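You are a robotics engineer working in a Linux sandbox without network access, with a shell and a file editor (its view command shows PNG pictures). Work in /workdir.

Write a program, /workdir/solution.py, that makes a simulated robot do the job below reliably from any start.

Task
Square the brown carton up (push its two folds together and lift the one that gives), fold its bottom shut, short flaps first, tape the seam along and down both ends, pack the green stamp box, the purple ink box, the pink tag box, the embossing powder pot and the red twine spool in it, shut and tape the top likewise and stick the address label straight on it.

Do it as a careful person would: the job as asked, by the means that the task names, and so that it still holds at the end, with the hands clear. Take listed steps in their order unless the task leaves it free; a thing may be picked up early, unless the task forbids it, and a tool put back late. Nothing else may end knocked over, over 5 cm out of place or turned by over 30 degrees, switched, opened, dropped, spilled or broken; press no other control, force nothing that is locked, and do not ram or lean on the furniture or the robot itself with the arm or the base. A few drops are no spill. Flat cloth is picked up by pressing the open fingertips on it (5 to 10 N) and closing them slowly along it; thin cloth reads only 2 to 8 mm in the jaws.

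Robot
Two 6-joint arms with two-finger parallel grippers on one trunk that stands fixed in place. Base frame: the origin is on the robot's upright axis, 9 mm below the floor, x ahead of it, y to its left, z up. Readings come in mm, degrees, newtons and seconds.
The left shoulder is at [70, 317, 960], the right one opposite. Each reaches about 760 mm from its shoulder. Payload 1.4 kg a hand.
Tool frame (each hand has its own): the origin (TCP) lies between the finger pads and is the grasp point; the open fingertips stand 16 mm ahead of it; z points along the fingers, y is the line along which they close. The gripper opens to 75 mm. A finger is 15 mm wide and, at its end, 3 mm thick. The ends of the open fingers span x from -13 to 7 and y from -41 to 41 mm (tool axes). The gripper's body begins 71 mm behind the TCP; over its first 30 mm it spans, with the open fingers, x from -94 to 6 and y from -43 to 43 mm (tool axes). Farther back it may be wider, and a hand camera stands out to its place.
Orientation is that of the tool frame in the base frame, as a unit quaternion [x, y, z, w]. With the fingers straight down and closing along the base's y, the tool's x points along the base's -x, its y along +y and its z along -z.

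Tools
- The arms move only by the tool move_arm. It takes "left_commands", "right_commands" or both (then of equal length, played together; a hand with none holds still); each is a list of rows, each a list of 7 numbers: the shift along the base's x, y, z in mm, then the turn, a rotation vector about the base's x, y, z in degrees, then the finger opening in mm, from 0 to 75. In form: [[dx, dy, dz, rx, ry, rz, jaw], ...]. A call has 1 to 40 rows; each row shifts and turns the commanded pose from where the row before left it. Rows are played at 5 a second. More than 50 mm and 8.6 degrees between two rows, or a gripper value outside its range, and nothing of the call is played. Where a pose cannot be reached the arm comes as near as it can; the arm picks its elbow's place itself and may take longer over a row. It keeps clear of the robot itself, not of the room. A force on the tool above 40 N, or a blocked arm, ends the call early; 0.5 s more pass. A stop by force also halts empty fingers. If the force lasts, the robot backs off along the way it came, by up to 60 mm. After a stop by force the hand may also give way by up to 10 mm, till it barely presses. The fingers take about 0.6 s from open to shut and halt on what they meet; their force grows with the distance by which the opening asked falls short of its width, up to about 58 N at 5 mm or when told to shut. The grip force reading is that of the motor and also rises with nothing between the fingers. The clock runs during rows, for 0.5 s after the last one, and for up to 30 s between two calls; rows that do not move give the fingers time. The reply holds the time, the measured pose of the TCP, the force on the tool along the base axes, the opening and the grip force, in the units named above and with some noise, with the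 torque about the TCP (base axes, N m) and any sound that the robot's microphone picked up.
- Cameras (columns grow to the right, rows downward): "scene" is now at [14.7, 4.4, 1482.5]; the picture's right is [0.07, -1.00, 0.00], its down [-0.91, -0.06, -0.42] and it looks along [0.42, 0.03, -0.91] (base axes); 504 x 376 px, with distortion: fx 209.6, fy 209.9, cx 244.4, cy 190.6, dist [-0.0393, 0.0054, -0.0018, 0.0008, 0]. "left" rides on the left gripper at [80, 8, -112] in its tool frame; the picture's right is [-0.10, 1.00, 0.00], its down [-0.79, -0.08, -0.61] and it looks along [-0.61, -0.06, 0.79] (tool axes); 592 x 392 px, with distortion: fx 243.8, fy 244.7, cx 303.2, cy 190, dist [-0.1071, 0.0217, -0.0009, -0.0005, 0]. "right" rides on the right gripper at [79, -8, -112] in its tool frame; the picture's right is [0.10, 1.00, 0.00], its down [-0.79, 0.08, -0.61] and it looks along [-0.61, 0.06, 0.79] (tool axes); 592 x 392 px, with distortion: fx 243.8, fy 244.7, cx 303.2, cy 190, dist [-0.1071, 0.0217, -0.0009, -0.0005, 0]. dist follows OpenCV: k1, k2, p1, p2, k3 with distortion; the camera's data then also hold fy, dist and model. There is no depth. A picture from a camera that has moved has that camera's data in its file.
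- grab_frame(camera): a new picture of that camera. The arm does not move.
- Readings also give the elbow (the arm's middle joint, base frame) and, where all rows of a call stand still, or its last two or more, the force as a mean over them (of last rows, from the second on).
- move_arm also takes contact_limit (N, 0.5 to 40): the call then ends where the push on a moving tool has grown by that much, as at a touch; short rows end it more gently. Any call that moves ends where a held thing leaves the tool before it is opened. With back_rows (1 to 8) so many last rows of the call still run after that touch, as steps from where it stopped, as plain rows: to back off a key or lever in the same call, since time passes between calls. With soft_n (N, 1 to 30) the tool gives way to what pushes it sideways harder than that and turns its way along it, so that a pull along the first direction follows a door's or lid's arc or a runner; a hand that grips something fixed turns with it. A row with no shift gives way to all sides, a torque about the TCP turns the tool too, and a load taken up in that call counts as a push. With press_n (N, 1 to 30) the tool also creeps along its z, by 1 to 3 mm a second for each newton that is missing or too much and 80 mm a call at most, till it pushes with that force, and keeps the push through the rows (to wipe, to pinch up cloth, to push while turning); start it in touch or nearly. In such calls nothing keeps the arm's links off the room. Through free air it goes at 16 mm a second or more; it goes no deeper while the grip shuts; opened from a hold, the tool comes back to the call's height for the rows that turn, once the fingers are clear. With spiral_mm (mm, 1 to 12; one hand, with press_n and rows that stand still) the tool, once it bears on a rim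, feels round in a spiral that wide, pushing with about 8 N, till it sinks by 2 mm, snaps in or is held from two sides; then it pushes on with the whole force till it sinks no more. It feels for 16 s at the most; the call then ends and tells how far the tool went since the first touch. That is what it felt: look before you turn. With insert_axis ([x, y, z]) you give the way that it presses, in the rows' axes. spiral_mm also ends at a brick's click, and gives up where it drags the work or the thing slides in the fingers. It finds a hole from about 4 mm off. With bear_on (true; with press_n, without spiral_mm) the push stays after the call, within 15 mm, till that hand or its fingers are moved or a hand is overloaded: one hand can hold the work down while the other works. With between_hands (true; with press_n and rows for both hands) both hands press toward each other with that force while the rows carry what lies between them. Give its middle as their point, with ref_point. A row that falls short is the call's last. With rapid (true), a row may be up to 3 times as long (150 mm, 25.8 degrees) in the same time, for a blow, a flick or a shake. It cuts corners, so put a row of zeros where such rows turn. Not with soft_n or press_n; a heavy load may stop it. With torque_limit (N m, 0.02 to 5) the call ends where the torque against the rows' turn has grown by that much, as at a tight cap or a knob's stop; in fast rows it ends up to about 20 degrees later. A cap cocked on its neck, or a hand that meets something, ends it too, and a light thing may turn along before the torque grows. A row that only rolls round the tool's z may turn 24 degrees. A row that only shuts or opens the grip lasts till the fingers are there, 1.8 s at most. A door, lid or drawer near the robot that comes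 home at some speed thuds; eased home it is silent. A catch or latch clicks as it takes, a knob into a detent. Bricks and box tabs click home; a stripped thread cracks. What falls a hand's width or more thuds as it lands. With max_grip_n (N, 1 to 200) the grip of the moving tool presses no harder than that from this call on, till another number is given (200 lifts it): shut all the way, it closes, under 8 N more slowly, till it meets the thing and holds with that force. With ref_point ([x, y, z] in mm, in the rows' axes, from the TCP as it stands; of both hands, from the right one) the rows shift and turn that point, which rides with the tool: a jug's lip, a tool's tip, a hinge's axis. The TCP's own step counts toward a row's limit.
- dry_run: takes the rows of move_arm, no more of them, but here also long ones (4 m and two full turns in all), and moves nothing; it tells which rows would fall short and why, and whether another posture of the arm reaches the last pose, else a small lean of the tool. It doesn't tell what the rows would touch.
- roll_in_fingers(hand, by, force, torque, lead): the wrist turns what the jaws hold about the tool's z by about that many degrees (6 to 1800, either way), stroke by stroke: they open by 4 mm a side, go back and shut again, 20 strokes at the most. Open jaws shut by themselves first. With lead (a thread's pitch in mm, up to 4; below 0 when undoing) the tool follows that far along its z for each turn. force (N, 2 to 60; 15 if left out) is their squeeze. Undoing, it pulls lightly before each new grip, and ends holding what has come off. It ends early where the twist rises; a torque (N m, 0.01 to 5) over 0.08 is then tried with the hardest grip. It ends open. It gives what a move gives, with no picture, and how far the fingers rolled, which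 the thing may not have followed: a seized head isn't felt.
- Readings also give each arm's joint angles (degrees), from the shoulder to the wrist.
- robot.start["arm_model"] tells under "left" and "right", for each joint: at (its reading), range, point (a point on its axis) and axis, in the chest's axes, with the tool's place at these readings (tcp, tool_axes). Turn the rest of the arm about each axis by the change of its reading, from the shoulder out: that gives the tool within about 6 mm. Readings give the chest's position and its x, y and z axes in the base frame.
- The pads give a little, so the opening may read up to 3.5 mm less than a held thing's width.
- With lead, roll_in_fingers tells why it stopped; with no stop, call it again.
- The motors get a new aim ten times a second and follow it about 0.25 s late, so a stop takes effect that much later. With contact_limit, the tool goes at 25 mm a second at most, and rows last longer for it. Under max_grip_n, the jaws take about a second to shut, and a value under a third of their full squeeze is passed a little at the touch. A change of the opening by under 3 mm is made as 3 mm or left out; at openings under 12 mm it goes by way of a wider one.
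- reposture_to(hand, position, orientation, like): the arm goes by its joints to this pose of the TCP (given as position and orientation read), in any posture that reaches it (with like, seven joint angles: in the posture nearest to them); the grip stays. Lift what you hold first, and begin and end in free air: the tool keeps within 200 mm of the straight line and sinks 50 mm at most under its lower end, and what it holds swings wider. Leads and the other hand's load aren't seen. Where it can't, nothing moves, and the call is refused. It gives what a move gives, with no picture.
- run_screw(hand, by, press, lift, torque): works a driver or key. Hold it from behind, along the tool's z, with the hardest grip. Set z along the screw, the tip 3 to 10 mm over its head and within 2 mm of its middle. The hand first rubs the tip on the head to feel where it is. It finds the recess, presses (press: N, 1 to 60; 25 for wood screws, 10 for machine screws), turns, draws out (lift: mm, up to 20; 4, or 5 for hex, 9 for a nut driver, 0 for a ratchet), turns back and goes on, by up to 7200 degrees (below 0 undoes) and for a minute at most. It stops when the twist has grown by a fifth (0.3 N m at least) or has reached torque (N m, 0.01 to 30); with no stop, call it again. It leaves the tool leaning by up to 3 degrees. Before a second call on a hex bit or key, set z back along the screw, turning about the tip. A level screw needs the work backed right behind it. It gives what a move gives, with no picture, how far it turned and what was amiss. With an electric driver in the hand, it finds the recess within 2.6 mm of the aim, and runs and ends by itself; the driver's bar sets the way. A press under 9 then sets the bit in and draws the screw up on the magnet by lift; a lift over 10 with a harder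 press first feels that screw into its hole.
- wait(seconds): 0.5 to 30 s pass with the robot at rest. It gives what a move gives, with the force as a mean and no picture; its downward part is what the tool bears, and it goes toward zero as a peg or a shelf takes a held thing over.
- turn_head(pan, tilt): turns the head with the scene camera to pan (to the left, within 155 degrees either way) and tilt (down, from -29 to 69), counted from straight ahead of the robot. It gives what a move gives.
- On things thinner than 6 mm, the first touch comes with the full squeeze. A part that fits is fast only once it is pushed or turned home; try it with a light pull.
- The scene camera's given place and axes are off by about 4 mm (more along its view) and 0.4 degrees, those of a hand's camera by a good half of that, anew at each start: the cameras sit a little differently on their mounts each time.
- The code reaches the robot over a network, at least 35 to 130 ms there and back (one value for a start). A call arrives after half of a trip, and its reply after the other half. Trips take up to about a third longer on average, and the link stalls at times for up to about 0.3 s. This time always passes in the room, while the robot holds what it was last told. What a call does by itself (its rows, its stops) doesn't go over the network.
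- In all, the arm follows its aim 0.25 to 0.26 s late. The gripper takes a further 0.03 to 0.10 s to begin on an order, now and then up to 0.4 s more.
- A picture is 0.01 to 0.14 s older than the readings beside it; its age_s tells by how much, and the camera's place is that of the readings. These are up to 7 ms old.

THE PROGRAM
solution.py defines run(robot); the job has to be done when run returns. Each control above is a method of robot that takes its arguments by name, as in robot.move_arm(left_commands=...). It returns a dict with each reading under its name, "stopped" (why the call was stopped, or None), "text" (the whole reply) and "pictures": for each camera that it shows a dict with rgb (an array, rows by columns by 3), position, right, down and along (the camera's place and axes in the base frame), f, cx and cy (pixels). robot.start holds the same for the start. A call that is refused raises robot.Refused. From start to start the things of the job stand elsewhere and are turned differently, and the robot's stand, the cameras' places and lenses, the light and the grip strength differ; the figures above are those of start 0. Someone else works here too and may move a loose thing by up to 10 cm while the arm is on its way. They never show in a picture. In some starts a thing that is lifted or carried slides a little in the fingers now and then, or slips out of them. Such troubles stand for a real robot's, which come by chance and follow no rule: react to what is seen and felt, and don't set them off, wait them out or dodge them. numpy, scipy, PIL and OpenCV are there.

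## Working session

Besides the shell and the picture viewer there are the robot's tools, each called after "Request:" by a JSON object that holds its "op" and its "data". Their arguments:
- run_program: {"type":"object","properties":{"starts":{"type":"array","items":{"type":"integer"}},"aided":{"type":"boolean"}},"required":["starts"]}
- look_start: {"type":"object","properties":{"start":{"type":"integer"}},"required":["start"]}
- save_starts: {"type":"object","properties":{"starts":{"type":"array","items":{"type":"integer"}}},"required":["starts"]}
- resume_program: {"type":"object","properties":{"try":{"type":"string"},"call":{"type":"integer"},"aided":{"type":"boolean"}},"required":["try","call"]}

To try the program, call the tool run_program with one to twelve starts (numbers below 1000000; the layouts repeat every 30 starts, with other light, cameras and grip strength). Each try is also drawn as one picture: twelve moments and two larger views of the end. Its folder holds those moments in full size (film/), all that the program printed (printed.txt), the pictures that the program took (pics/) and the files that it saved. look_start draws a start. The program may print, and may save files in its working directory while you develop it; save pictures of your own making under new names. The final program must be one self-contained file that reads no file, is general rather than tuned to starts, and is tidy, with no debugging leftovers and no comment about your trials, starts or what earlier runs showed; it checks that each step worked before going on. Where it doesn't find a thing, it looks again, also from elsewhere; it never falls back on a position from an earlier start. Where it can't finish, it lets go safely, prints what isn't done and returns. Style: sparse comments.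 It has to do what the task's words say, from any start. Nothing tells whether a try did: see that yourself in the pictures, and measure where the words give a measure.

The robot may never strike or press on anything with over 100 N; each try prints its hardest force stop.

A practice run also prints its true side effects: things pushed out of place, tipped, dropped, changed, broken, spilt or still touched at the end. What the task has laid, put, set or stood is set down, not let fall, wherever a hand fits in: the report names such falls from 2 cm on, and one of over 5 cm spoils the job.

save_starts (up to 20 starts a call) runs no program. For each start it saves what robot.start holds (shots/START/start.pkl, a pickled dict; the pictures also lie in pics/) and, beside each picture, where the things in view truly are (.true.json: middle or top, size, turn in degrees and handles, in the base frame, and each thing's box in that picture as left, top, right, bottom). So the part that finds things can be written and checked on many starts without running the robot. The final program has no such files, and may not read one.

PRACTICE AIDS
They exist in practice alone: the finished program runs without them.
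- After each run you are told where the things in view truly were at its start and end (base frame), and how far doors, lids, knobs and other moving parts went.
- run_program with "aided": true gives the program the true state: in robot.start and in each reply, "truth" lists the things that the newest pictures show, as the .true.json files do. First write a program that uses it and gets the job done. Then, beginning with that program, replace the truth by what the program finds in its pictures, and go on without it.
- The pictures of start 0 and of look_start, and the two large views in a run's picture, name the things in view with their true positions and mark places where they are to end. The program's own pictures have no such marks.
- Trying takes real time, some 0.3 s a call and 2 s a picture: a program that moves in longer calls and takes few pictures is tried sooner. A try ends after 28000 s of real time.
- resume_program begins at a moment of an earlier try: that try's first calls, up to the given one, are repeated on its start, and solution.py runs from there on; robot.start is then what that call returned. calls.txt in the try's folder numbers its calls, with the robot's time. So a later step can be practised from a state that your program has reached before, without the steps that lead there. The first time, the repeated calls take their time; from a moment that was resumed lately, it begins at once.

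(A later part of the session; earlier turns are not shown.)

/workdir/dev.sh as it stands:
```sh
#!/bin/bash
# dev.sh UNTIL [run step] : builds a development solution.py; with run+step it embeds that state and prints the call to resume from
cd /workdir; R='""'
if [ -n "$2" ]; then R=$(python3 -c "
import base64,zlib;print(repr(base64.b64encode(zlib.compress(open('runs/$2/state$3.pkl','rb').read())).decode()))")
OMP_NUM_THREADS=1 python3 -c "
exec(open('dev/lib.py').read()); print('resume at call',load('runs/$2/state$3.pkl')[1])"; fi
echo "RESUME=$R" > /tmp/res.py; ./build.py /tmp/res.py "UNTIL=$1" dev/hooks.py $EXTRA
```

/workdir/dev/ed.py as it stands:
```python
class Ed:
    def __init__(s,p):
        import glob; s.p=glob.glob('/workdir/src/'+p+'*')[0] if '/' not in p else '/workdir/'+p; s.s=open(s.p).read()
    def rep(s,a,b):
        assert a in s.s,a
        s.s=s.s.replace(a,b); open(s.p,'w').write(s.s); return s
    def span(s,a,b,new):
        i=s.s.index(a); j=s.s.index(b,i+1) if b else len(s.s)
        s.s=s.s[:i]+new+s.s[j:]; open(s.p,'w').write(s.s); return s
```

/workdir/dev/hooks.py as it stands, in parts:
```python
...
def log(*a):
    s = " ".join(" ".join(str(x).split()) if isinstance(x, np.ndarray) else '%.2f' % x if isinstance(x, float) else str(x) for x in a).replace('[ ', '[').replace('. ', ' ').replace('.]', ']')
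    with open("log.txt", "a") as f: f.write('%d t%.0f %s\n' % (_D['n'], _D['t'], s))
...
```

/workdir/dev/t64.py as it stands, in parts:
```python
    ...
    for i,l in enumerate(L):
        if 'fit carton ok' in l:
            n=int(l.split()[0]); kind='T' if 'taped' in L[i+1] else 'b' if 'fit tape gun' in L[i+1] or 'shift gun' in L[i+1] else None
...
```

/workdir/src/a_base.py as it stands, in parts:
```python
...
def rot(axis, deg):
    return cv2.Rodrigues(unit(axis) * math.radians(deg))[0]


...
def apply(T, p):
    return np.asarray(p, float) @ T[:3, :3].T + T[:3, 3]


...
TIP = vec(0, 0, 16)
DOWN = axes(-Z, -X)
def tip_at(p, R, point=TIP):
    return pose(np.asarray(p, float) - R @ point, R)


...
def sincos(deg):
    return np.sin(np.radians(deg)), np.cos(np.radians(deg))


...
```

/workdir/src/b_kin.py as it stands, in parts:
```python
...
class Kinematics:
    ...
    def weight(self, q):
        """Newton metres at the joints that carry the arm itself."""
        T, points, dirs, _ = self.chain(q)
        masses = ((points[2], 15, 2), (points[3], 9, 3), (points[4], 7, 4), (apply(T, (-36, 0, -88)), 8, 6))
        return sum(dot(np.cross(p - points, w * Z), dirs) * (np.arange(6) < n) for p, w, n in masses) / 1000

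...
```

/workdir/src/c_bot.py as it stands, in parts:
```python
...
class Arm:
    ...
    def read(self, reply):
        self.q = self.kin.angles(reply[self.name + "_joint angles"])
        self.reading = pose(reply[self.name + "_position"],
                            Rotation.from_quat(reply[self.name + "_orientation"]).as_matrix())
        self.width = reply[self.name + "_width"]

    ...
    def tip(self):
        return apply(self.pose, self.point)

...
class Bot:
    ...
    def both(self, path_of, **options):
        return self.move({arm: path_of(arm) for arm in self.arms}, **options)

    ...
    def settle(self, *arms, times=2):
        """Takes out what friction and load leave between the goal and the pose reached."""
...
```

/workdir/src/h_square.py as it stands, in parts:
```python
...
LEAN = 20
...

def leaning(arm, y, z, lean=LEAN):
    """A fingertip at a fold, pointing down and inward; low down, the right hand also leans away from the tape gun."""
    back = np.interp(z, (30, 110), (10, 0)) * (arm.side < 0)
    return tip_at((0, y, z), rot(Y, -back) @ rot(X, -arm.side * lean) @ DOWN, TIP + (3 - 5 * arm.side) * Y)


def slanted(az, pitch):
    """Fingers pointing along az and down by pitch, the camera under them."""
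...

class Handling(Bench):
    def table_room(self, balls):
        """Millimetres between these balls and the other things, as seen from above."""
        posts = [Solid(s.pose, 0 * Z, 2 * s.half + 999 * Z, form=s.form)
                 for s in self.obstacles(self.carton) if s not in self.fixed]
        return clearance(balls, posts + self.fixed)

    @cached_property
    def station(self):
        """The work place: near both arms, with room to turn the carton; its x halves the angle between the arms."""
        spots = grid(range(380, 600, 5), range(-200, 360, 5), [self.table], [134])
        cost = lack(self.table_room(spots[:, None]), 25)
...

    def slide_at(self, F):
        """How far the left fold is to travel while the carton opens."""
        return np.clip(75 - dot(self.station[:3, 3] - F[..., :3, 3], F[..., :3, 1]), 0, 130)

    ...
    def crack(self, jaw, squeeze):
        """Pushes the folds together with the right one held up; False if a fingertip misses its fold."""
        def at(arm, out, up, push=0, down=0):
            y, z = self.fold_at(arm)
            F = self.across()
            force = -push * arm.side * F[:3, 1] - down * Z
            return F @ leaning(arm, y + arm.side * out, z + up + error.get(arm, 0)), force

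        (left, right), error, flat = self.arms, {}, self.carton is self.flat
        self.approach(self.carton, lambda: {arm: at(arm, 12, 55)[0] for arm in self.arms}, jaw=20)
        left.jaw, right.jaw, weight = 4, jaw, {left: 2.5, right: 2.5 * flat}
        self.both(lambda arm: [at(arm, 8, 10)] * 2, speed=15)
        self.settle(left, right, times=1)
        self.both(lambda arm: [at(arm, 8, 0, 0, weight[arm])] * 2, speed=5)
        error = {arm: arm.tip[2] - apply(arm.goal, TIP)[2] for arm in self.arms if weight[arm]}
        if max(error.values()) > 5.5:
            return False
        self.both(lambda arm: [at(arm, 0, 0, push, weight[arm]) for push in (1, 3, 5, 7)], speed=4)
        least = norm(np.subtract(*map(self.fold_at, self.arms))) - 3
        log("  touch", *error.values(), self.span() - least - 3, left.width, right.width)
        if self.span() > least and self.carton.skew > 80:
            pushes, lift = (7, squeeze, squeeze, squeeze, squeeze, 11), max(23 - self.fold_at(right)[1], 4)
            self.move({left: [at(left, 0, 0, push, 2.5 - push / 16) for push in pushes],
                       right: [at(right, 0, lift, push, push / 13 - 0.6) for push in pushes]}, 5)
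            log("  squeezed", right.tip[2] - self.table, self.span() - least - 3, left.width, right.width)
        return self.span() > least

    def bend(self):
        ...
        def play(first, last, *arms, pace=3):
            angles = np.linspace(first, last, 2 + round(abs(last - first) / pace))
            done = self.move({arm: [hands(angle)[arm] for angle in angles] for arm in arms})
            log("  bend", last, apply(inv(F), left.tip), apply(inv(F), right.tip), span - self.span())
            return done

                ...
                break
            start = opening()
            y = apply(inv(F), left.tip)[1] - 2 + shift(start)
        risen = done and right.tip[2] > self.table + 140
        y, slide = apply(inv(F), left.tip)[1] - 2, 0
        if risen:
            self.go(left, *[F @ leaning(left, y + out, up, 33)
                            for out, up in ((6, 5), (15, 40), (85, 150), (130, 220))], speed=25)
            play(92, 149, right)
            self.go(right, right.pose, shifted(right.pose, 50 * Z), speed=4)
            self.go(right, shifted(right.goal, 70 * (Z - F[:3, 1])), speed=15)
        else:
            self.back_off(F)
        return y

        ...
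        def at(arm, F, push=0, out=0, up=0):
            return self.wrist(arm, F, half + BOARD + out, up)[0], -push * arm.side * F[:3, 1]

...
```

Request:
{"op": "run_program", "data": {"starts": [163,169,173,174,175,164,165,171], "aided": true}}

```text
start 163: the program ran to its end; ended at 435 s after 245 calls; force stops 0; side effects: none; picture: runs/095_start163/film.png
truly, at the start (base frame, mm): green stamp box middle [516.0, 579.0, 761.0], turned -13.0 degrees; brown carton inside top [474.0, 161.0, 819.0], turned -77.0 degrees; purple ink box middle [496.0, 493.0, 759.0], turned -13.0 degrees; pink tag box middle [476.0, 406.0, 757.0], turned -13.0 degrees; embossing powder pot middle [586.0, 520.0, 765.0], turned -13.0 degrees; red twine spool middle [565.0, 427.0, 766.0], turned -13.0 degrees; address label middle [623.0, -340.0, 816.0], turned -65.0 degrees; brown carton back bottom flap middle [464.0, 5.0, 751.0], turned to 0.0 degrees (shut 90.0, open 0.0); brown carton right bottom flap middle [474.0, -23.0, 745.0], turned to -0.0 degrees (shut 90.0, open 0.0); brown carton front bottom flap middle [431.0, 151.0, 742.0], turned to 0.0 degrees (shut 90.0, open 0.0); brown carton left bottom flap middle [428.0, 182.0, 749.0], turned to 0.0 degrees (shut 90.0, open 0.0); brown carton back wall middle [550.0, 25.0, 751.0], turned to 178.0 degrees (shut 90.0, open 0.0); brown carton left wall middle [511.0, 200.0, 749.0], turned to 2.0 degrees (shut 90.0, open 0.0); red tape gun middle [584.0, -149.0, 769.0], turned 2.0 degrees; brown carton back top flap middle [637.0, 44.0, 751.0], turned to 0.0 degrees (shut 90.0, open 0.0); brown carton front top flap middle [604.0, 190.0, 742.0], turned to 0.0 degrees (shut 90.0, open 0.0)
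truly, at the end (base frame, mm): brown carton middle [523.0, -19.0, 867.0], turned 36.0 degrees; brown carton inside top [478.0, 43.0, 911.0], turned 36.0 degrees; purple ink box middle [496.0, 493.0, 759.0], turned -13.0 degrees; pink tag box middle [476.0, 406.0, 757.0], turned -13.0 degrees; embossing powder pot middle [586.0, 520.0, 765.0], turned -13.0 degrees; red twine spool middle [565.0, 427.0, 766.0], turned -13.0 degrees; address label middle [623.0, -340.0, 816.0], turned -65.0 degrees; red tape gun middle [591.0, -148.0, 769.0], turned 2.0 degrees; brown carton right bottom flap middle [534.0, 83.0, 914.0], turned to 89.9 degrees (shut 90.0, open 0.0); brown carton right wall middle [565.0, 106.0, 867.0], turned to 89.8 degrees (shut 90.0, open 0.0); brown carton front top flap middle [523.0, -19.0, 778.0], turned to 0.5 degrees (shut 90.0, open 0.0); brown carton back bottom flap middle [456.0, 75.0, 917.0], turned to 90.2 degrees (shut 90.0, open 0.0); brown carton front bottom flap middle [501.0, 12.0, 917.0], turned to 90.2 degrees (shut 90.0, open 0.0); brown carton back wall middle [434.0, 106.0, 867.0], turned to 90.2 degrees (shut 90.0, open 0.0); brown carton left wall middle [392.0, -19.0, 867.0], turned to 89.8 degrees (shut 90.0, open 0.0); brown carton left bottom flap middle [423.0, 3.0, 914.0], turned to 89.9 degrees (shut 90.0, open 0.0)
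truly, parts that move: brown carton back bottom flap turns from 90 (shut) to 0 (open) degrees: 0 at the start, -1.5 to 90.6 on the way, 90.2 at the end; brown carton right bottom flap turns from 90 (shut) to 0 (open) degrees: -0 at the start, -0 to 99.9 on the way, 89.9 at the end; brown carton front bottom flap turns from 90 (shut) to 0 (open) degrees: 0 at the start, -1.2 to 90.3 on the way, 90.2 at the end; brown carton left bottom flap turns from 90 (shut) to 0 (open) degrees: 0 at the start, 0 to 100.3 on the way, 89.9 at the end; brown carton back wall turns from 90 (shut) to 0 (open) degrees: 178 at the start, 45 to 178 on the way, 90.2 at the end; brown carton left wall turns from 90 (shut) to 0 (open) degrees: 2 at the start, 2 to 105.7 on the way, 89.8 at the end; brown carton back top flap turns from 90 (shut) to 0 (open) degrees: 0 at the start, -0.7 to 5.6 on the way, 0.3 at the end; brown carton front top flap turns from 90 (shut) to 0 (open) degrees: 0 at the start, -0.8 to 5 on the way, 0.5 at the end
reached 5 245 435.3

start 169: the program ran to its end; ended at 487 s after 255 calls; force stops 0; side effects: none; picture: runs/095_start169/film.png
truly, at the start (base frame, mm): brown carton middle [368.0, 172.0, 741.0], turned -106.0 degrees; green stamp box middle [423.0, 560.0, 761.0], turned -3.0 degrees; brown carton inside top [325.0, 184.0, 818.0], turned -106.0 degrees; purple ink box middle [418.0, 472.0, 759.0], turned -3.0 degrees; pink tag box middle [414.0, 382.0, 757.0], turned -3.0 degrees; embossing powder pot middle [502.0, 514.0, 765.0], turned -3.0 degrees; red twine spool middle [498.0, 419.0, 766.0], turned -3.0 degrees; address label middle [396.0, -319.0, 815.0], turned -107.0 degrees; brown carton back bottom flap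 middle [242.0, 52.0, 750.0], turned to 0.0 degrees (shut 90.0, open 0.0); brown carton back wall middle [328.0, 28.0, 750.0], turned to 178.0 degrees (shut 90.0, open 0.0); brown carton back top flap middle [413.0, 4.0, 750.0], turned to 0.0 degrees (shut 90.0, open 0.0); brown carton front bottom flap middle [283.0, 196.0, 741.0], turned to 0.0 degrees (shut 90.0, open 0.0); brown carton left bottom flap middle [295.0, 224.0, 748.0], turned to 0.0 degrees (shut 90.0, open 0.0); brown carton left wall middle [376.0, 201.0, 748.0], turned to 2.0 degrees (shut 90.0, open 0.0); order goods board middle [454.0, 466.0, 745.0], turned -3.0 degrees; red tape gun middle [431.0, -143.0, 769.0], turned 2.0 degrees
truly, at the end (base frame, mm): brown carton middle [492.0, 25.0, 866.0], turned 38.0 degrees; green stamp box middle [423.0, 560.0, 761.0], turned -3.0 degrees; brown carton inside top [445.0, 86.0, 911.0], turned 38.0 degrees; purple ink box middle [418.0, 472.0, 759.0], turned -3.0 degrees; pink tag box middle [414.0, 382.0, 757.0], turned -3.0 degrees; embossing powder pot middle [502.0, 514.0, 765.0], turned -3.0 degrees; red twine spool middle [498.0, 419.0, 766.0], turned -3.0 degrees; address label middle [396.0, -319.0, 815.0], turned -107.0 degrees; red tape gun middle [437.0, -140.0, 769.0], turned 2.0 degrees; brown carton right bottom flap middle [500.0, 128.0, 913.0], turned to 89.9 degrees (shut 90.0, open 0.0); brown carton right wall middle [530.0, 151.0, 866.0], turned to 89.8 degrees (shut 90.0, open 0.0); brown carton back bottom flap middle [422.0, 117.0, 917.0], turned to 90.0 degrees (shut 90.0, open 0.0); brown carton left wall middle [360.0, 21.0, 866.0], turned to 89.8 degrees (shut 90.0, open 0.0); brown carton back wall middle [398.0, 147.0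, 866.0], turned to 90.2 degrees (shut 90.0, open 0.0); label feeder middle [421.0, -327.0, 777.0], turned -107.0 degrees; brown carton left top flap middle [360.0, 21.0, 781.0], turned to 0.0 degrees (shut 90.0, open 0.0)
truly, parts that move: brown carton back bottom flap turns from 90 (shut) to 0 (open) degrees: 0 at the start, -2.2 to 90.5 on the way, 90 at the end; brown carton back wall turns from 90 (shut) to 0 (open) degrees: 178 at the start, 45 to 178 on the way, 90.2 at the end; brown carton back top flap turns from 90 (shut) to 0 (open) degrees: 0 at the start, -1.1 to 0.8 on the way, 0.8 at the end; brown carton front bottom flap turns from 90 (shut) to 0 (open) degrees: 0 at the start, -2.1 to 90.3 on the way, 90.2 at the end; brown carton left bottom flap turns from 90 (shut) to 0 (open) degrees: 0 at the start, 0 to 96.6 on the way, 89.9 at the end; brown carton left wall turns from 90 (shut) to 0 (open) degrees: 2 at the start, 2 to 110.1 on the way, 89.8 at the end; brown carton left top flap turns from 90 (shut) to 0 (open) degrees: 0 at the start, 0 to 0 on the way, 0 at the end; brown carton front top flap turns from 90 (shut) to 0 (open) degrees: 0 at the start, -0.4 to 6.2 on the way, 0.6 at the end
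reached 5 255 487.2

start 173: the program ran to its end; ended at 451 s after 245 calls; force stops 0; side effects: none; picture: runs/095_start173/film.png
truly, at the start (base frame, mm): brown carton middle [413.0, 216.0, 743.0], turned -67.0 degrees; green stamp box middle [441.0, 412.0, 762.0], turned -172.0 degrees; brown carton inside top [373.0, 198.0, 820.0], turned -67.0 degrees; purple ink box middle [429.0, 499.0, 760.0], turned -172.0 degrees; pink tag box middle [417.0, 589.0, 758.0], turned -172.0 degrees; embossing powder pot middle [354.0, 443.0, 766.0], turned -172.0 degrees; red twine spool middle [341.0, 537.0, 767.0], turned -172.0 degrees; address label middle [570.0, -276.0, 817.0], turned -61.0 degrees; brown carton back bottom flap middle [391.0, 43.0, 752.0], turned to 0.0 degrees (shut 90.0, open 0.0); order goods board middle [393.0, 499.0, 746.0], turned -172.0 degrees; brown carton front bottom flap middle [332.0, 181.0, 743.0], turned to 0.0 degrees (shut 90.0, open 0.0); brown carton left bottom flap middle [324.0, 210.0, 750.0], turned to 0.0 degrees (shut 90.0, open 0.0); brown carton back wall middle [473.0, 78.0, 752.0], turned to 178.0 degrees (shut 90.0, open 0.0); brown carton left wall middle [402.0, 243.0, 750.0], turned to 2.0 degrees (shut 90.0, open 0.0); red tape gun middle [481.0, -89.0, 770.0], turned 5.0 degrees; brown carton left top flap middle [480.0, 277.0, 750.0], turned to 0.0 degrees (shut 90.0, open 0.0)
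truly, at the end (base frame, mm): brown carton middle [482.0, 68.0, 868.0], turned 41.0 degrees; green stamp box middle [441.0, 412.0, 762.0], turned -172.0 degrees; brown carton inside top [431.0, 126.0, 912.0], turned 41.0 degrees; purple ink box middle [429.0, 499.0, 760.0], turned -172.0 degrees; pink tag box middle [417.0, 589.0, 758.0], turned -172.0 degrees; embossing powder pot middle [354.0, 443.0, 766.0], turned -172.0 degrees; red twine spool middle [341.0, 537.0, 767.0], turned -172.0 degrees; address label middle [570.0, -276.0, 817.0], turned -61.0 degrees; red tape gun middle [487.0, -86.0, 770.0], turned 6.0 degrees; brown carton right bottom flap middle [483.0, 171.0, 915.0], turned to 89.9 degrees (shut 90.0, open 0.0); brown carton right wall middle [512.0, 196.0, 868.0], turned to 89.8 degrees (shut 90.0, open 0.0); brown carton back bottom flap middle [406.0, 155.0, 919.0], turned to 89.8 degrees (shut 90.0, open 0.0); brown carton back wall middle [381.0, 184.0, 868.0], turned to 90.2 degrees (shut 90.0, open 0.0); brown carton left wall middle [351.0, 56.0, 868.0], turned to 89.8 degrees (shut 90.0, open 0.0); brown carton left bottom flap middle [380.0, 81.0, 915.0], turned to 89.9 degrees (shut 90.0, open 0.0); brown carton front top flap middle [481.0, 68.0, 779.0], turned to 0.4 degrees (shut 90.0, open 0.0)
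truly, parts that move: brown carton back bottom flap turns from 90 (shut) to 0 (open) degrees: 0 at the start, -0.6 to 90.5 on the way, 89.8 at the end; brown carton front bottom flap turns from 90 (shut) to 0 (open) degrees: 0 at the start, -0.8 to 90.3 on the way, 90.2 at the end; brown carton left bottom flap turns from 90 (shut) to 0 (open) degrees: 0 at the start, 0 to 98.6 on the way, 89.9 at the end; brown carton back wall turns from 90 (shut) to 0 (open) degrees: 178 at the start, 45 to 178 on the way, 90.2 at the end; brown carton left wall turns from 90 (shut) to 0 (open) degrees: 2 at the start, 2 to 109.6 on the way, 89.8 at the end; brown carton left top flap turns from 90 (shut) to 0 (open) degrees: 0 at the start, 0 to 0 on the way, 0 at the end; brown carton front top flap turns from 90 (shut) to 0 (open) degrees: 0 at the start, 0 to 5.6 on the way, 0.4 at the end; brown carton back top flap turns from 90 (shut) to 0 (open) degrees: 0 at the start, -1.3 to 1.7 on the way, 0.6 at the end
reached 5 245 450.8

start 174: the program ran to its end; ended at 499 s after 276 calls; force stops 1, the hardest at 40 N; side effects: none; picture: runs/095_start174/film.png
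truly, at the start (base frame, mm): green stamp box middle [395.0, 324.0, 762.0], turned 125.0 degrees; brown carton inside top [488.0, 153.0, 819.0], turned -82.0 degrees; purple ink box middle [467.0, 375.0, 760.0], turned 125.0 degrees; pink tag box middle [540.0, 428.0, 758.0], turned 125.0 degrees; embossing powder pot middle [382.0, 415.0, 766.0], turned 125.0 degrees; red twine spool middle [459.0, 471.0, 767.0], turned 125.0 degrees; address label middle [668.0, -333.0, 816.0], turned -83.0 degrees; brown carton back bottom flap middle [464.0, -2.0, 751.0], turned to 0.0 degrees (shut 90.0, open 0.0); brown carton right bottom flap middle [472.0, -31.0, 745.0], turned to -0.0 degrees (shut 90.0, open 0.0); brown carton front bottom flap middle [444.0, 147.0, 742.0], turned to 0.0 degrees (shut 90.0, open 0.0); brown carton left bottom flap middle [443.0, 177.0, 749.0], turned to 0.0 degrees (shut 90.0, open 0.0); brown carton back wall middle [552.0, 10.0, 751.0], turned to 178.0 degrees (shut 90.0, open 0.0); brown carton left wall middle [528.0, 189.0, 749.0], turned to 2.0 degrees (shut 90.0, open 0.0); order goods board middle [449.0, 407.0, 746.0], turned 125.0 degrees; red tape gun middle [606.0, -149.0, 770.0], turned 4.0 degrees; brown carton back top flap middle [640.0, 23.0, 751.0], turned to 0.0 degrees (shut 90.0, open 0.0)
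truly, at the end (base frame, mm): brown carton middle [519.0, -27.0, 867.0], turned 34.0 degrees; green stamp box middle [381.0, 358.0, 762.0], turned 117.0 degrees; brown carton inside top [476.0, 37.0, 912.0], turned 34.0 degrees; purple ink box middle [459.0, 398.0, 760.0], turned 117.0 degrees; pink tag box middle [539.0, 439.0, 758.0], turned 117.0 degrees; embossing powder pot middle [381.0, 450.0, 766.0], turned 117.0 degrees; red twine spool middle [465.0, 494.0, 767.0], turned 117.0 degrees; address label middle [668.0, -333.0, 816.0], turned -83.0 degrees; red tape gun middle [604.0, -142.0, 770.0], turned 4.0 degrees; brown carton right bottom flap middle [532.0, 76.0, 914.0], turned to 89.8 degrees (shut 90.0, open 0.0); brown carton right wall middle [564.0, 97.0, 867.0], turned to 89.8 degrees (shut 90.0, open 0.0); brown carton front top flap middle [519.0, -26.0, 778.0], turned to 0.8 degrees (shut 90.0, open 0.0); brown carton back bottom flap middle [454.0, 69.0, 918.0], turned to 90.0 degrees (shut 90.0, open 0.0); brown carton front bottom flap middle [497.0, 5.0, 918.0], turned to 90.2 degrees (shut 90.0, open 0.0); brown carton back wall middle [432.0, 100.0, 867.0], turned to 90.2 degrees (shut 90.0, open 0.0); brown carton right top flap middle [564.0, 97.0, 782.0], turned to -0.0 degrees (shut 90.0, open 0.0)
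truly, parts that move: brown carton back bottom flap turns from 90 (shut) to 0 (open) degrees: 0 at the start, -1.5 to 90.6 on the way, 90 at the end; brown carton right bottom flap turns from 90 (shut) to 0 (open) degrees: -0 at the start, -0 to 99.9 on the way, 89.8 at the end; brown carton front bottom flap turns from 90 (shut) to 0 (open) degrees: 0 at the start, -1.5 to 90.3 on the way, 90.2 at the end; brown carton left bottom flap turns from 90 (shut) to 0 (open) degrees: 0 at the start, 0 to 99.6 on the way, 89.8 at the end; brown carton back wall turns from 90 (shut) to 0 (open) degrees: 178 at the start, 45 to 178 on the way, 90.2 at the end; brown carton left wall turns from 90 (shut) to 0 (open) degrees: 2 at the start, 2 to 135 on the way, 89.8 at the end; brown carton back top flap turns from 90 (shut) to 0 (open) degrees: 0 at the start, -1.3 to 2.8 on the way, 0.6 at the end; brown carton left top flap turns from 90 (shut) to 0 (open) degrees: 0 at the start, 0 to 0 on the way, 0 at the end
reached 5 276 498.9

start 175: the program ran to its end; ended at 625 s after 348 calls; force stops 0; side effects: none; picture: runs/095_start175/film.png
truly, at the start (base frame, mm): brown carton middle [468.0, 289.0, 742.0], turned -68.0 degrees; green stamp box middle [323.0, 593.0, 761.0], turned 62.0 degrees; brown carton inside top [426.0, 272.0, 819.0], turned -68.0 degrees; purple ink box middle [401.0, 552.0, 759.0], turned 62.0 degrees; pink tag box middle [480.0, 510.0, 757.0], turned 62.0 degrees; embossing powder pot middle [398.0, 646.0, 765.0], turned 62.0 degrees; red twine spool middle [482.0, 602.0, 766.0], turned 62.0 degrees; address label middle [622.0, -203.0, 815.0], turned -82.0 degrees; brown carton back bottom flap middle [443.0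, 117.0, 751.0], turned to 0.0 degrees (shut 90.0, open 0.0); order goods board middle [421.0, 582.0, 745.0], turned 62.0 degrees; brown carton front bottom flap middle [385.0, 255.0, 742.0], turned to 0.0 degrees (shut 90.0, open 0.0); brown carton left bottom flap middle [378.0, 285.0, 748.0], turned to 0.0 degrees (shut 90.0, open 0.0); brown carton back wall middle [525.0, 151.0, 751.0], turned to 178.0 degrees (shut 90.0, open 0.0); red tape gun middle [564.0, -64.0, 769.0], turned 11.0 degrees; brown carton left wall middle [456.0, 317.0, 748.0], turned to 2.0 degrees (shut 90.0, open 0.0); brown carton back top flap middle [607.0, 184.0, 751.0], turned to 0.0 degrees (shut 90.0, open 0.0)
truly, at the end (base frame, mm): brown carton middle [509.0, 61.0, 867.0], turned 41.0 degrees; brown carton inside top [459.0, 119.0, 911.0], turned 41.0 degrees; purple ink box middle [401.0, 552.0, 759.0], turned 62.0 degrees; pink tag box middle [480.0, 510.0, 757.0], turned 62.0 degrees; red twine spool middle [482.0, 602.0, 766.0], turned 62.0 degrees; address label middle [622.0, -203.0, 815.0], turned -82.0 degrees; red tape gun middle [580.0, -88.0, 769.0], turned 14.0 degrees; brown carton right bottom flap middle [510.0, 164.0, 913.0], turned to 89.9 degrees (shut 90.0, open 0.0); brown carton right wall middle [539.0, 190.0, 867.0], turned to 89.8 degrees (shut 90.0, open 0.0); label feeder middle [648.0, -200.0, 778.0], turned -82.0 degrees; brown carton back bottom flap middle [433.0, 148.0, 917.0], turned to 90.0 degrees (shut 90.0, open 0.0); brown carton back wall middle [408.0, 177.0, 867.0], turned to 90.2 degrees (shut 90.0, open 0.0); brown carton front top flap middle [509.0, 61.0, 778.0], turned to 0.7 degrees (shut 90.0, open 0.0); brown carton front bottom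 flap middle [484.0, 90.0, 917.0], turned to 90.2 degrees (shut 90.0, open 0.0); brown carton right top flap middle [538.0, 189.0, 782.0], turned to 1.0 degrees (shut 90.0, open 0.0); brown carton left wall middle [378.0, 48.0, 867.0], turned to 89.8 degrees (shut 90.0, open 0.0)
truly, parts that move: brown carton back bottom flap turns from 90 (shut) to 0 (open) degrees: 0 at the start, -1.5 to 90.5 on the way, 90 at the end; brown carton front bottom flap turns from 90 (shut) to 0 (open) degrees: 0 at the start, -1.1 to 90.3 on the way, 90.2 at the end; brown carton left bottom flap turns from 90 (shut) to 0 (open) degrees: 0 at the start, 0 to 99.1 on the way, 89.9 at the end; brown carton back wall turns from 90 (shut) to 0 (open) degrees: 178 at the start, 45 to 178 on the way, 90.2 at the end; brown carton left wall turns from 90 (shut) to 0 (open) degrees: 2 at the start, 2 to 108.6 on the way, 89.8 at the end; brown carton back top flap turns from 90 (shut) to 0 (open) degrees: 0 at the start, -1.1 to 1.1 on the way, 0.4 at the end; brown carton left top flap turns from 90 (shut) to 0 (open) degrees: 0 at the start, 0 to 0 on the way, -0 at the end; brown carton right bottom flap turns from 90 (shut) to 0 (open) degrees: -0 at the start, -0 to 99.3 on the way, 89.9 at the end
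reached 5 348 625.0

start 164: the program ran to its end; ended at 446 s after 244 calls; force stops 0; side effects: none; picture: runs/095_start164/film.png
truly, at the start (base frame, mm): brown carton middle [430.0, 125.0, 737.0], turned -66.0 degrees; green stamp box middle [523.0, 412.0, 757.0], turned -81.0 degrees; brown carton inside top [389.0, 107.0, 814.0], turned -66.0 degrees; purple ink box middle [436.0, 398.0, 755.0], turned -81.0 degrees; pink tag box middle [347.0, 384.0, 753.0], turned -81.0 degrees; embossing powder pot middle [494.0, 324.0, 761.0], turned -81.0 degrees; red twine spool middle [400.0, 309.0, 762.0], turned -81.0 degrees; address label middle [448.0, -401.0, 811.0], turned -80.0 degrees; brown carton front bottom flap middle [349.0, 90.0, 737.0], turned to 0.0 degrees (shut 90.0, open 0.0); brown carton back bottom flap middle [409.0, -48.0, 747.0], turned to 0.0 degrees (shut 90.0, open 0.0); brown carton left bottom flap middle [340.0, 119.0, 744.0], turned to 0.0 degrees (shut 90.0, open 0.0); order goods board middle [438.0, 362.0, 741.0], turned -81.0 degrees; brown carton left wall middle [418.0, 153.0, 744.0], turned to 2.0 degrees (shut 90.0, open 0.0); brown carton back wall middle [490.0, -12.0, 747.0], turned to 178.0 degrees (shut 90.0, open 0.0); brown carton left top flap middle [496.0, 187.0, 744.0], turned to 0.0 degrees (shut 90.0, open 0.0); red tape gun middle [446.0, -212.0, 765.0], turned 9.0 degrees
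truly, at the end (base frame, mm): brown carton middle [503.0, -44.0, 862.0], turned 31.0 degrees; green stamp box middle [523.0, 412.0, 757.0], turned -81.0 degrees; brown carton inside top [464.0, 22.0, 907.0], turned 31.0 degrees; purple ink box middle [436.0, 398.0, 755.0], turned -81.0 degrees; pink tag box middle [347.0, 384.0, 753.0], turned -81.0 degrees; embossing powder pot middle [494.0, 324.0, 761.0], turned -81.0 degrees; red twine spool middle [400.0, 309.0, 762.0], turned -81.0 degrees; address label middle [448.0, -401.0, 811.0], turned -80.0 degrees; red tape gun middle [450.0, -212.0, 765.0], turned 9.0 degrees; brown carton right bottom flap middle [523.0, 58.0, 909.0], turned to 89.8 degrees (shut 90.0, open 0.0); brown carton right wall middle [556.0, 77.0, 862.0], turned to 89.8 degrees (shut 90.0, open 0.0); brown carton back bottom flap middle [444.0, 56.0, 913.0], turned to 89.8 degrees (shut 90.0, open 0.0); brown carton back wall middle [425.0, 89.0, 862.0], turned to 90.2 degrees (shut 90.0, open 0.0); label feeder middle [474.0, -396.0, 773.0], turned -80.0 degrees; brown carton left wall middle [372.0, -32.0, 862.0], turned to 89.8 degrees (shut 90.0, open 0.0); brown carton front bottom flap middle [484.0, -11.0, 913.0], turned to 90.2 degrees (shut 90.0, open 0.0)
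truly, parts that move: brown carton front bottom flap turns from 90 (shut) to 0 (open) degrees: 0 at the start, -1.5 to 90.3 on the way, 90.2 at the end; brown carton back bottom flap turns from 90 (shut) to 0 (open) degrees: 0 at the start, -1.4 to 90.7 on the way, 89.8 at the end; brown carton left bottom flap turns from 90 (shut) to 0 (open) degrees: 0 at the start, 0 to 98.2 on the way, 89.8 at the end; brown carton left wall turns from 90 (shut) to 0 (open) degrees: 2 at the start, 2 to 135 on the way, 89.8 at the end; brown carton back wall turns from 90 (shut) to 0 (open) degrees: 178 at the start, 45 to 178 on the way, 90.2 at the end; brown carton left top flap turns from 90 (shut) to 0 (open) degrees: 0 at the start, 0 to 0.4 on the way, 0.4 at the end; brown carton front top flap turns from 90 (shut) to 0 (open) degrees: 0 at the start, -0.2 to 3.3 on the way, 0.7 at the end; brown carton right bottom flap turns from 90 (shut) to 0 (open) degrees: -0 at the start, -0 to 97.6 on the way, 89.8 at the end
reached 5 244 446.3

start 165: the program ran to its end; ended at 264 s after 176 calls; force stops 0; side effects: none; picture: runs/095_start165/film.png
truly, at the start (base frame, mm): brown carton middle [489.0, 58.0, 739.0], turned -95.0 degrees; green stamp box middle [514.0, 416.0, 758.0], turned -1.0 degrees; brown carton inside top [444.0, 62.0, 816.0], turned -95.0 degrees; purple ink box middle [512.0, 328.0, 756.0], turned -1.0 degrees; pink tag box middle [511.0, 238.0, 754.0], turned -1.0 degrees; embossing powder pot middle [595.0, 373.0, 762.0], turned -1.0 degrees; red twine spool middle [594.0, 278.0, 763.0], turned -1.0 degrees; address label middle [493.0, -458.0, 812.0], turned -85.0 degrees; brown carton back bottom flap middle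 [386.0, -83.0, 748.0], turned to 0.0 degrees (shut 90.0, open 0.0); brown carton back wall middle [474.0, -92.0, 748.0], turned to 178.0 degrees (shut 90.0, open 0.0); brown carton front bottom flap middle [400.0, 66.0, 739.0], turned to 0.0 degrees (shut 90.0, open 0.0); brown carton left bottom flap middle [407.0, 96.0, 745.0], turned to 0.0 degrees (shut 90.0, open 0.0); brown carton back top flap middle [563.0, -100.0, 748.0], turned to 0.0 degrees (shut 90.0, open 0.0); brown carton left wall middle [492.0, 88.0, 745.0], turned to 2.0 degrees (shut 90.0, open 0.0); red tape gun middle [500.0, -259.0, 766.0], turned -10.0 degrees; brown carton front top flap middle [577.0, 49.0, 739.0], turned to 0.0 degrees (shut 90.0, open 0.0)
truly, at the end (base frame, mm): brown carton middle [470.0, 112.0, 739.0], turned -110.0 degrees; green stamp box middle [550.0, 449.0, 758.0], turned -9.0 degrees; brown carton inside top [428.0, 127.0, 816.0], turned -110.0 degrees; purple ink box middle [536.0, 362.0, 756.0], turned -9.0 degrees; pink tag box middle [523.0, 273.0, 754.0], turned -9.0 degrees; embossing powder pot middle [624.0, 395.0, 762.0], turned -9.0 degrees; red twine spool middle [610.0, 301.0, 763.0], turned -9.0 degrees; address label middle [493.0, -458.0, 812.0], turned -85.0 degrees; order goods board middle [571.0, 353.0, 742.0], turned -9.0 degrees; brown carton left wall middle [488.0, 163.0, 796.0], turned to 45.8 degrees (shut 90.0, open 0.0); brown carton right wall middle [416.0, -38.0, 793.0], turned to 45.8 degrees (shut 90.0, open 0.0); brown carton left bottom flap middle [408.0, 191.0, 796.0], turned to 0.0 degrees (shut 90.0, open 0.0); brown carton left top flap middle [568.0, 134.0, 796.0], turned to 0.0 degrees (shut 90.0, open 0.0); brown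 carton back wall middle [435.0, 13.0, 850.0], turned to 134.2 degrees (shut 90.0, open 0.0); brown carton right bottom flap middle [336.0, -9.0, 793.0], turned to -0.0 degrees (shut 90.0, open 0.0); brown carton right top flap middle [496.0, -66.0, 793.0], turned to -0.0 degrees (shut 90.0, open 0.0)
truly, parts that move: brown carton back bottom flap turns from 90 (shut) to 0 (open) degrees: 0 at the start, 0 to 0 on the way, 0 at the end; brown carton back wall turns from 90 (shut) to 0 (open) degrees: 178 at the start, 81.1 to 178 on the way, 134.2 at the end; brown carton front bottom flap turns from 90 (shut) to 0 (open) degrees: 0 at the start, 0 to 0 on the way, -0 at the end; brown carton left bottom flap turns from 90 (shut) to 0 (open) degrees: 0 at the start, 0 to 0 on the way, 0 at the end; brown carton back top flap turns from 90 (shut) to 0 (open) degrees: 0 at the start, 0 to 0 on the way, 0 at the end; brown carton left wall turns from 90 (shut) to 0 (open) degrees: 2 at the start, 2 to 98.9 on the way, 45.8 at the end; brown carton front top flap turns from 90 (shut) to 0 (open) degrees: 0 at the start, 0 to 0 on the way, 0 at the end; brown carton left top flap turns from 90 (shut) to 0 (open) degrees: 0 at the start, 0 to 0 on the way, 0 at the end
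FAILED 1 176 Failed('the carton does not open')

start 171: the program ran to its end; ended at 477 s after 249 calls; force stops 0; side effects: none; picture: runs/095_start171/film.png
truly, at the start (base frame, mm): brown carton middle [409.0, -39.0, 736.0], turned -98.0 degrees; green stamp box middle [493.0, 349.0, 755.0], turned -43.0 degrees; brown carton inside top [365.0, -33.0, 813.0], turned -98.0 degrees; purple ink box middle [433.0, 285.0, 753.0], turned -43.0 degrees; pink tag box middle [371.0, 220.0, 751.0], turned -43.0 degrees; embossing powder pot middle [524.0, 263.0, 759.0], turned -43.0 degrees; red twine spool middle [459.0, 193.0, 760.0], turned -43.0 degrees; brown carton back bottom flap middle [301.0, -176.0, 745.0], turned to 0.0 degrees (shut 90.0, open 0.0); brown carton back wall middle [389.0, -188.0, 745.0], turned to 178.0 degrees (shut 90.0, open 0.0); brown carton front bottom flap middle [321.0, -27.0, 736.0], turned to 0.0 degrees (shut 90.0, open 0.0); brown carton left bottom flap middle [329.0, 2.0, 743.0], turned to 0.0 degrees (shut 90.0, open 0.0); brown carton left wall middle [413.0, -9.0, 743.0], turned to 2.0 degrees (shut 90.0, open 0.0); brown carton back top flap middle [477.0, -200.0, 745.0], turned to 0.0 degrees (shut 90.0, open 0.0); brown carton front top flap middle [497.0, -51.0, 736.0], turned to 0.0 degrees (shut 90.0, open 0.0); brown carton left top flap middle [498.0, -21.0, 743.0], turned to 0.0 degrees (shut 90.0, open 0.0); red tape gun middle [392.0, -358.0, 763.0], turned -20.0 degrees
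truly, at the end (base frame, mm): brown carton middle [491.0, -114.0, 861.0], turned 23.0 degrees; green stamp box middle [493.0, 349.0, 755.0], turned -43.0 degrees; brown carton inside top [461.0, -43.0, 906.0], turned 23.0 degrees; purple ink box middle [433.0, 285.0, 753.0], turned -43.0 degrees; pink tag box middle [371.0, 220.0, 751.0], turned -43.0 degrees; embossing powder pot middle [524.0, 263.0, 759.0], turned -43.0 degrees; red twine spool middle [459.0, 193.0, 760.0], turned -43.0 degrees; address label middle [364.0, -561.0, 810.0], turned -118.0 degrees; red tape gun middle [394.0, -357.0, 763.0], turned -20.0 degrees; brown carton right bottom flap middle [524.0, -16.0, 908.0], turned to 89.9 degrees (shut 90.0, open 0.0); brown carton right wall middle [560.0, -1.0, 861.0], turned to 89.8 degrees (shut 90.0, open 0.0); brown carton back bottom flap middle [446.0, -7.0, 912.0], turned to 89.9 degrees (shut 90.0, open 0.0); brown carton back wall middle [431.0, 28.0, 861.0], turned to 90.2 degrees (shut 90.0, open 0.0); brown carton front bottom flap middle [476.0, -78.0, 912.0], turned to 90.2 degrees (shut 90.0, open 0.0); brown carton right top flap middle [560.0, -1.0, 776.0], turned to -0.0 degrees (shut 90.0, open 0.0); label feeder middle [387.0, -573.0, 772.0], turned -118.0 degrees
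truly, parts that move: brown carton back bottom flap turns from 90 (shut) to 0 (open) degrees: 0 at the start, -2.6 to 90.5 on the way, 89.9 at the end; brown carton back wall turns from 90 (shut) to 0 (open) degrees: 178 at the start, 45 to 178 on the way, 90.2 at the end; brown carton front bottom flap turns from 90 (shut) to 0 (open) degrees: 0 at the start, -2.2 to 90.3 on the way, 90.2 at the end; brown carton left bottom flap turns from 90 (shut) to 0 (open) degrees: 0 at the start, 0 to 99.3 on the way, 89.9 at the end; brown carton left wall turns from 90 (shut) to 0 (open) degrees: 2 at the start, 2 to 111.9 on the way, 89.8 at the end; brown carton back top flap turns from 90 (shut) to 0 (open) degrees: 0 at the start, -1.2 to 1.3 on the way, 0.4 at the end; brown carton front top flap turns from 90 (shut) to 0 (open) degrees: 0 at the start, 0 to 3.3 on the way, 0.3 at the end; brown carton left top flap turns from 90 (shut) to 0 (open) degrees: 0 at the start, 0 to 0 on the way, 0 at the end
reached 5 249 476.5
```

```bash
cd /workdir; for s in 165 174; do echo == $s; awk '/STEP 1/,/STEP 2/' runs/095_start$s/log.txt | grep -v -E "miss| NO " | sed 's/ t[0-9]* */ /; s/ d \[[^]]*\]//; s/fit carton ok//' | cut -c1-130 | head -34; done; for s in 163 169 173 175 164 171; do echo == $s $(grep -E "touch|squeezed|bend" runs/095_start$s/log.txt | cut -d' ' -f3- | cut -c1-100); done; grep -E "TROUBLE|stopped" runs/095_start175/log.txt | cut -c1-120
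```

```text
== 165
59 STEP 1 square the carton up
63  0.67 [475 -13.2 735.6 -94.9] [444.0, 62.0, 816.0] -95 LW=2
69  0.62 [413.2 -14.7 736.5 -108.6] [402.0, 67.0, 816.0] -109 LW=2
73  0.61 [413 -14.8 736.5 -108.7] [402.0, 67.0, 816.0] -109 LW=2
79  0.64 [410.5 -11 736.8 -111.7] [405.0, 72.0, 816.0] -112 LW=2
83  0.69 [407.7 -10.7 737.6 -112 ] [405.0, 72.0, 816.0] -112 LW=2
87 touch 0.29 0.83 8.99 3.60 15.80
88 squeezed 19.38 9.54 3.20 15.00
89 bend 36 [0.9 177.5 2 ] [-0.3 -159.4 92.6] 24.63
90 bend 90 [0.1 136.8 2.8] [2.2 -68.8 147.2] 122.28
92 bend 149 [-0.8 266 215.8] [-3.4 17.6 52.1] 76.02
104  0.58 [444.9 65.4 733.7 -108.9 39.6 0.1 -0 0.6 5.2] [428.0, 127.0, 816.0] -110 
104  0.69 [446.9 66.5 735.4 -109.1 43.6 -1.8 0.1 2.4 2.3] [428.0, 127.0, 816.0] -110 
108  0.69 [445 65.2 737.4 -109 43.1 -1.4 -0 1.8 2 ] [428.0, 127.0, 816.0] -110 LW=45
116  0.69 [444.3 65.4 736.6 -109.8 43.3 -0.8 0.3 -0 -0.4] [428.0, 127.0, 816.0] -110 LW=45
120  0.68 [445.3 65.5 737 -109.4 43 -0.9 0.2 1.1 1.9] [428.0, 127.0, 816.0] -110 LW=45
128  0.69 [444.5 65.6 736.5 -109.8 43.2 -0.9 0.2 -0.2 -0.4] [428.0, 127.0, 816.0] -110 LW=45
132  0.69 [445 65.5 737 -109.4 43 -0.7 0.2 1.2 1.9] [428.0, 127.0, 816.0] -110 LW=45
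140  0.69 [443.7 65.6 736.7 -109.6 43.5 -0.6 0.3 -0.4 -0.7] [428.0, 127.0, 816.0] -110 LW=45
144  0.69 [445 65.3 737.2 -109.2 43.1 -0.4 0.3 1.2 2 ] [428.0, 127.0, 816.0] -110 LW=45
152  0.69 [443.9 66 736.4 -109.9 43.2 -0.7 0.2 -0.5 -0.8] [428.0, 127.0, 816.0] -110 LW=45
156  0.69 [445 65.2 736.9 -109.1 43 -0.7 0.2 1.1 1.6] [428.0, 127.0, 816.0] -110 LW=45
164  0.69 [443.8 65.8 736.6 -109.8 43.4 -0.7 0.4 -0.3 -0.8] [428.0, 127.0, 816.0] -110 LW=45
168  0.70 [444.8 65.4 737.1 -109 43 -1 0.4 1.3 1.8] [428.0, 127.0, 816.0] -110 LW=45
176  0.68 [443.2 64.9 737.3 -109.8 43.2 -0.1 0.7 0.1 -0.1] [428.0, 127.0, 816.0] -110 LW=45
176 FAILED Traceback (most recent call last):
  File "solution.py", line 2397, in run
    log('STEP', i, words); step()
                           ~~~~^^
  File "solution.py", line 1503, in square
    raise Failed("the carton does not open")
<run_path>.Failed: he carton does not open

== 174
59 STEP 1 square the carton up
63  0.41 [537.3 85.6 739.7 -81.9] [488.0, 153.0, 819.0] -82 LW=2
69  0.51 [438.6 82 741.2 -66.4] [373.0, 133.0, 819.0] -67 LW=2
73  0.48 [434.6 83.6 745.2 -66.5] [373.0, 133.0, 819.0] -67 LW=2
77 touch 3.20 1.92 -48.84 4.00 16.00
82  0.42 [414.5 123.1 739.9 -67.2 86.5 -0.6 -0.3 0.5 2.8] [348.0, 175.0, 819.0] -68 LW=2
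89  0.49 [413.4 124.1 740.3 -67.6 86.1 0.4 -2.8 2.6 3.6] [348.0, 175.0, 819.0] -68 
89  0.47 [411.3 122.6 741.8 -67.2] [348.0, 175.0, 819.0] -68 
93  0.47 [413.2 122.3 740.2 -67.4] [348.0, 175.0, 819.0] -68 LW=2
99  0.52 [428.5 75.1 740.1 -66.4] [363.0, 127.0, 819.0] -66 LW=2
103  0.57 [425.5 76.8 743.8 -66.3] [363.0, 127.0, 819.0] -66 LW=2
107 touch 0.11 0.70 6.35 3.20 12.40
108 squeezed 22.17 6.38 3.20 12.00
109 bend 36 [-0.7 184.5 2.3] [5.1 -164.8 85.2] 11.27
110 !! {'stopped': 'stopped in row 18 (left hand): the force on the tool passed its limit at 40 N (the readings are from after the
110 bend 90 [11.7 83.1 3.3] [-5 -160 153.5] 84.08
111 bend 90 [5.2 46.3 3.4] [-1.1 -142.6 151.8] 130.00
113 bend 149 [-0.1 174.8 217.5] [4.3 -53.5 108.6] 117.40
118  0.61 [436.9 60.9 742 -68.7 2.4 6.6 0 1 0.3] [399.0, 48.0, 819.0] -70 LW=87
118 STEP 2 stand it bottom up
== 163 touch -2.18 0.79 10.64 3.40 15.40 squeezed 30.83 8.91 2.90 15.10 bend 36 [-1.8 185.5 -0.7] [4.6 -143.3 101.1] 28.60 bend 90 [1.7 53 1 ] [-3.6 -149 151 ] 121.22 bend 149 [-0.9 179.9 220.8] [1.6 -53 84 ] 102.71
== 169 touch -1.19 -0.84 7.94 3.50 15.40 squeezed 20.15 9.29 3.10 15.00 bend 36 [0.4 182.9 0.6] [0.1 -152.9 92.8] 25.02 bend 90 [0.6 79 1.4] [0.6 -131.6 146.7] 117.38 bend 149 [0.2 207.5 218.1] [7 -15.7 104.5] 122.70
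== 173 touch -0.91 0.20 8.90 3.50 15.40 squeezed 18.14 10.00 3.00 15.10 bend 36 [-4 180.5 0.8] [0.4 -156.2 93 ] 24.77 bend 90 [1.3 83.9 1.4] [-0.7 -136.6 148.2] 109.02 bend 149 [0.5 214.7 216.8] [9.8 -14.7 106.8] 119.28
== 175 touch 0.37 0.45 7.64 3.40 15.50 squeezed 44.67 -112.28 4.00 16.00 touch 0.41 -1.21 6.02 3.40 12.40 squeezed 19.65 6.93 3.10 12.10 bend 36 [-1.1 179.9 2.1] [4 -175.3 82.6] 6.67 bend 2 [-1 179.9 1.9] [1 -189.4 7.8] 1.46 touch 0.28 -0.73 7.67 3.40 15.50 squeezed 17.46 7.49 3.10 15.10 bend 36 [0 172.8 3.1] [0 -146.1 91.2] 40.51 bend 90 [4.5 58.8 2.6] [-2.6 -172.3 127.7] 108.52 touch -0.14 -6.44 3.60 20.30 touch -0.05 5.98 3.20 15.70 bend 90 [-0.4 122.5 2.4] [-3.1 -86.1 146.9] 101.70 bend 149 [1.2 254.2 217.7] [4.5 26.3 104.3] 100.94
== 164 touch -0.64 -0.88 8.61 3.40 15.40 squeezed 26.19 8.01 3.00 15.00 bend 36 [3.1 179.8 1.5] [1.9 -155.2 95 ] 24.18 bend 90 [3.5 55.9 1.8] [-6.8 -137.5 145.2] 130.97 bend 149 [1.9 184.4 218.5] [-1.1 -59.8 105.3] 102.72
== 171 touch -0.85 -0.46 8.82 3.40 15.60 squeezed 20.82 8.64 3.00 15.20 bend 36 [-0.8 181.4 0.8] [2.9 -157.1 91.9] 22.07 bend 90 [1.8 146.7 2 ] [-0.9 -56.9 145.8] 123.23 bend 149 [1.6 275.8 216.7] [6.6 38.8 104.6] 110.31
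```

```bash
cd /workdir && cat dev/probe.py; grep -h -E "bend (90|149) " runs/0{73,76,85,88,94,95}_*/log.txt | tr -d '[]' | awk '$4==90{a=$6-$9; z=$10; x=$8} $4==149{printf "%.0f/%.0f/%.0f>%.0f ", a,z,x,$10}'
```

```text
def run(robot):
    s = robot.start
    print({k: s[k] for k in ('left_position', 'right_position', 'heard', 'stopped') if k in s})
    T = {}
    for c in 'scene', 'left', 'right':
        for t in robot.grab_frame(camera=c).get('truth') or []: T[t['name']] = t
    print([(n[6:], t.get('now'), t.get('centre')) for n, t in T.items() if 'top flap' in n or 'gun' in n or n == 'brown carton'])
203/148/-0>106 214/149/0>106 207/148/-2>106 200/147/-2>104 204/147/-1>105 202/146/-1>104 204/147/-1>106 216/149/-0>107 202/146/-3>107 201/146/-4>104 201/148/-3>87 212/148/-0>85 207/146/-4>104 208/147/-0>105 199/145/-1>104 214/148/0>105 206/148/0>106 203/144/-2>104 205/146/0>105 209/146/-1>104 212/148/1>105 199/146/-0>104 205/147/-0>104 208/149/2>107 188/151/0>108 208/149/-2>108 210/148/2>103 209/148/-0>105 203/148/-3>106 207/146/-2>106 211/148/2>105 210/148/0>106 207/148/2>106 216/148/-1>107 198/145/-5>103 216/148/-1>106 204/146/2>104 198/145/-4>104 200/145/-2>104 211/149/0>106 202/151/-4>84 193/145/-7>105 206/147/2>52 211/147/1>104 204/146/-1>105 220/148/-1>107 189/152/-1>109 209/147/-3>104 
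```

```bash
cd /workdir && python3 - <<'EOF'
import re
exec(open('/workdir/dev/ed.py').read())
e=Ed('h_').rep('''def leaning(arm, y, z, lean=LEAN):
    """A fingertip at a fold, pointing down and inward; low down, the right hand also leans away from the tape gun."""
    back = np.interp(z, (30, 110), (10, 0)) * (arm.side < 0)
    return tip_at((0, y, z), rot(Y, -back) @ rot(X, -arm.side * lean) @ DOWN, TIP + (3 - 5 * arm.side) * Y)


''','').rep('''class Handling(Bench):
''','''class Handling(Bench):
    cramped = False

''').rep('''    def slide_at(self, F):''','''    def LEANING(self, arm, y, z, lean=LEAN):
        """A fingertip at a fold, pointing down and inward; a cramped right hand tilts away from the tape gun."""
        back = np.interp(z, (30, 110), (8, 0)) * (self.cramped and arm is self.right)
        return tip_at((0, y, z), rot(Y, -back) @ rot(X, -arm.side * lean) @ DOWN, TIP + (3 - 5 * arm.side) * Y)

    def slide_at(self, F):''').rep('''        self.both(lambda arm: [at(arm, 8, 10)] * 2, speed=15)
        self.settle(left, right, times=1)
        self.both(lambda arm: [at(arm, 8, 0, 0, weight[arm])] * 2, speed=5)
        error = {arm: arm.tip[2] - apply(arm.goal, TIP)[2] for arm in self.arms if weight[arm]}
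        if max(error.values()) > 5.5:
            return False
''','''        error = touch_down({arm: [8, 13, 5] for arm in self.arms})
        if max(error.values()) > 4.5:
            return False
''').rep('''        (left, right), error, flat = self.arms, {}, self.carton is self.flat
''','''        def touch_down(gaps):
            while all(gaps.values()):
                self.both(lambda arm: [at(arm, gaps[arm][0], 10)] * 2, speed=15)
                self.settle(left, right, times=1)
                self.both(lambda arm: [at(arm, gaps[arm][0], 0, 0, weight[arm])] * 2, speed=5)
                high = {arm: arm.tip[2] - apply(arm.goal, TIP)[2] for arm in self.arms if weight[arm]}
                log("  down", *high.values())
                if max(high.values()) <= 2.7:
                    break
                gaps = {arm: rest[1:] if high.get(arm, 0) > 2.7 else rest for arm, rest in gaps.items()}
                self.cramped |= len(gaps[right]) < 3
            return high

        (left, right), error, flat = self.arms, {}, self.carton is self.flat
''').rep('''            play(92, 149, right)
''','''            for first, last in (92, 103), (106, 118), (121, 149):
                if right.tip[2] > self.table + 150 * sincos(first)[0] - 14:
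                    play(first, last, right)
''')
s=open('src/h_square.py').read(); s=s.replace('leaning(','self.leaning(').replace('LEANING(','leaning('); open('src/h_square.py','w').write(s)
EOF
grep -n "leaning" src/[i-z]*.py; python3 dev/wrap.py; ./dev.sh 1
```

```text
(no output)
```

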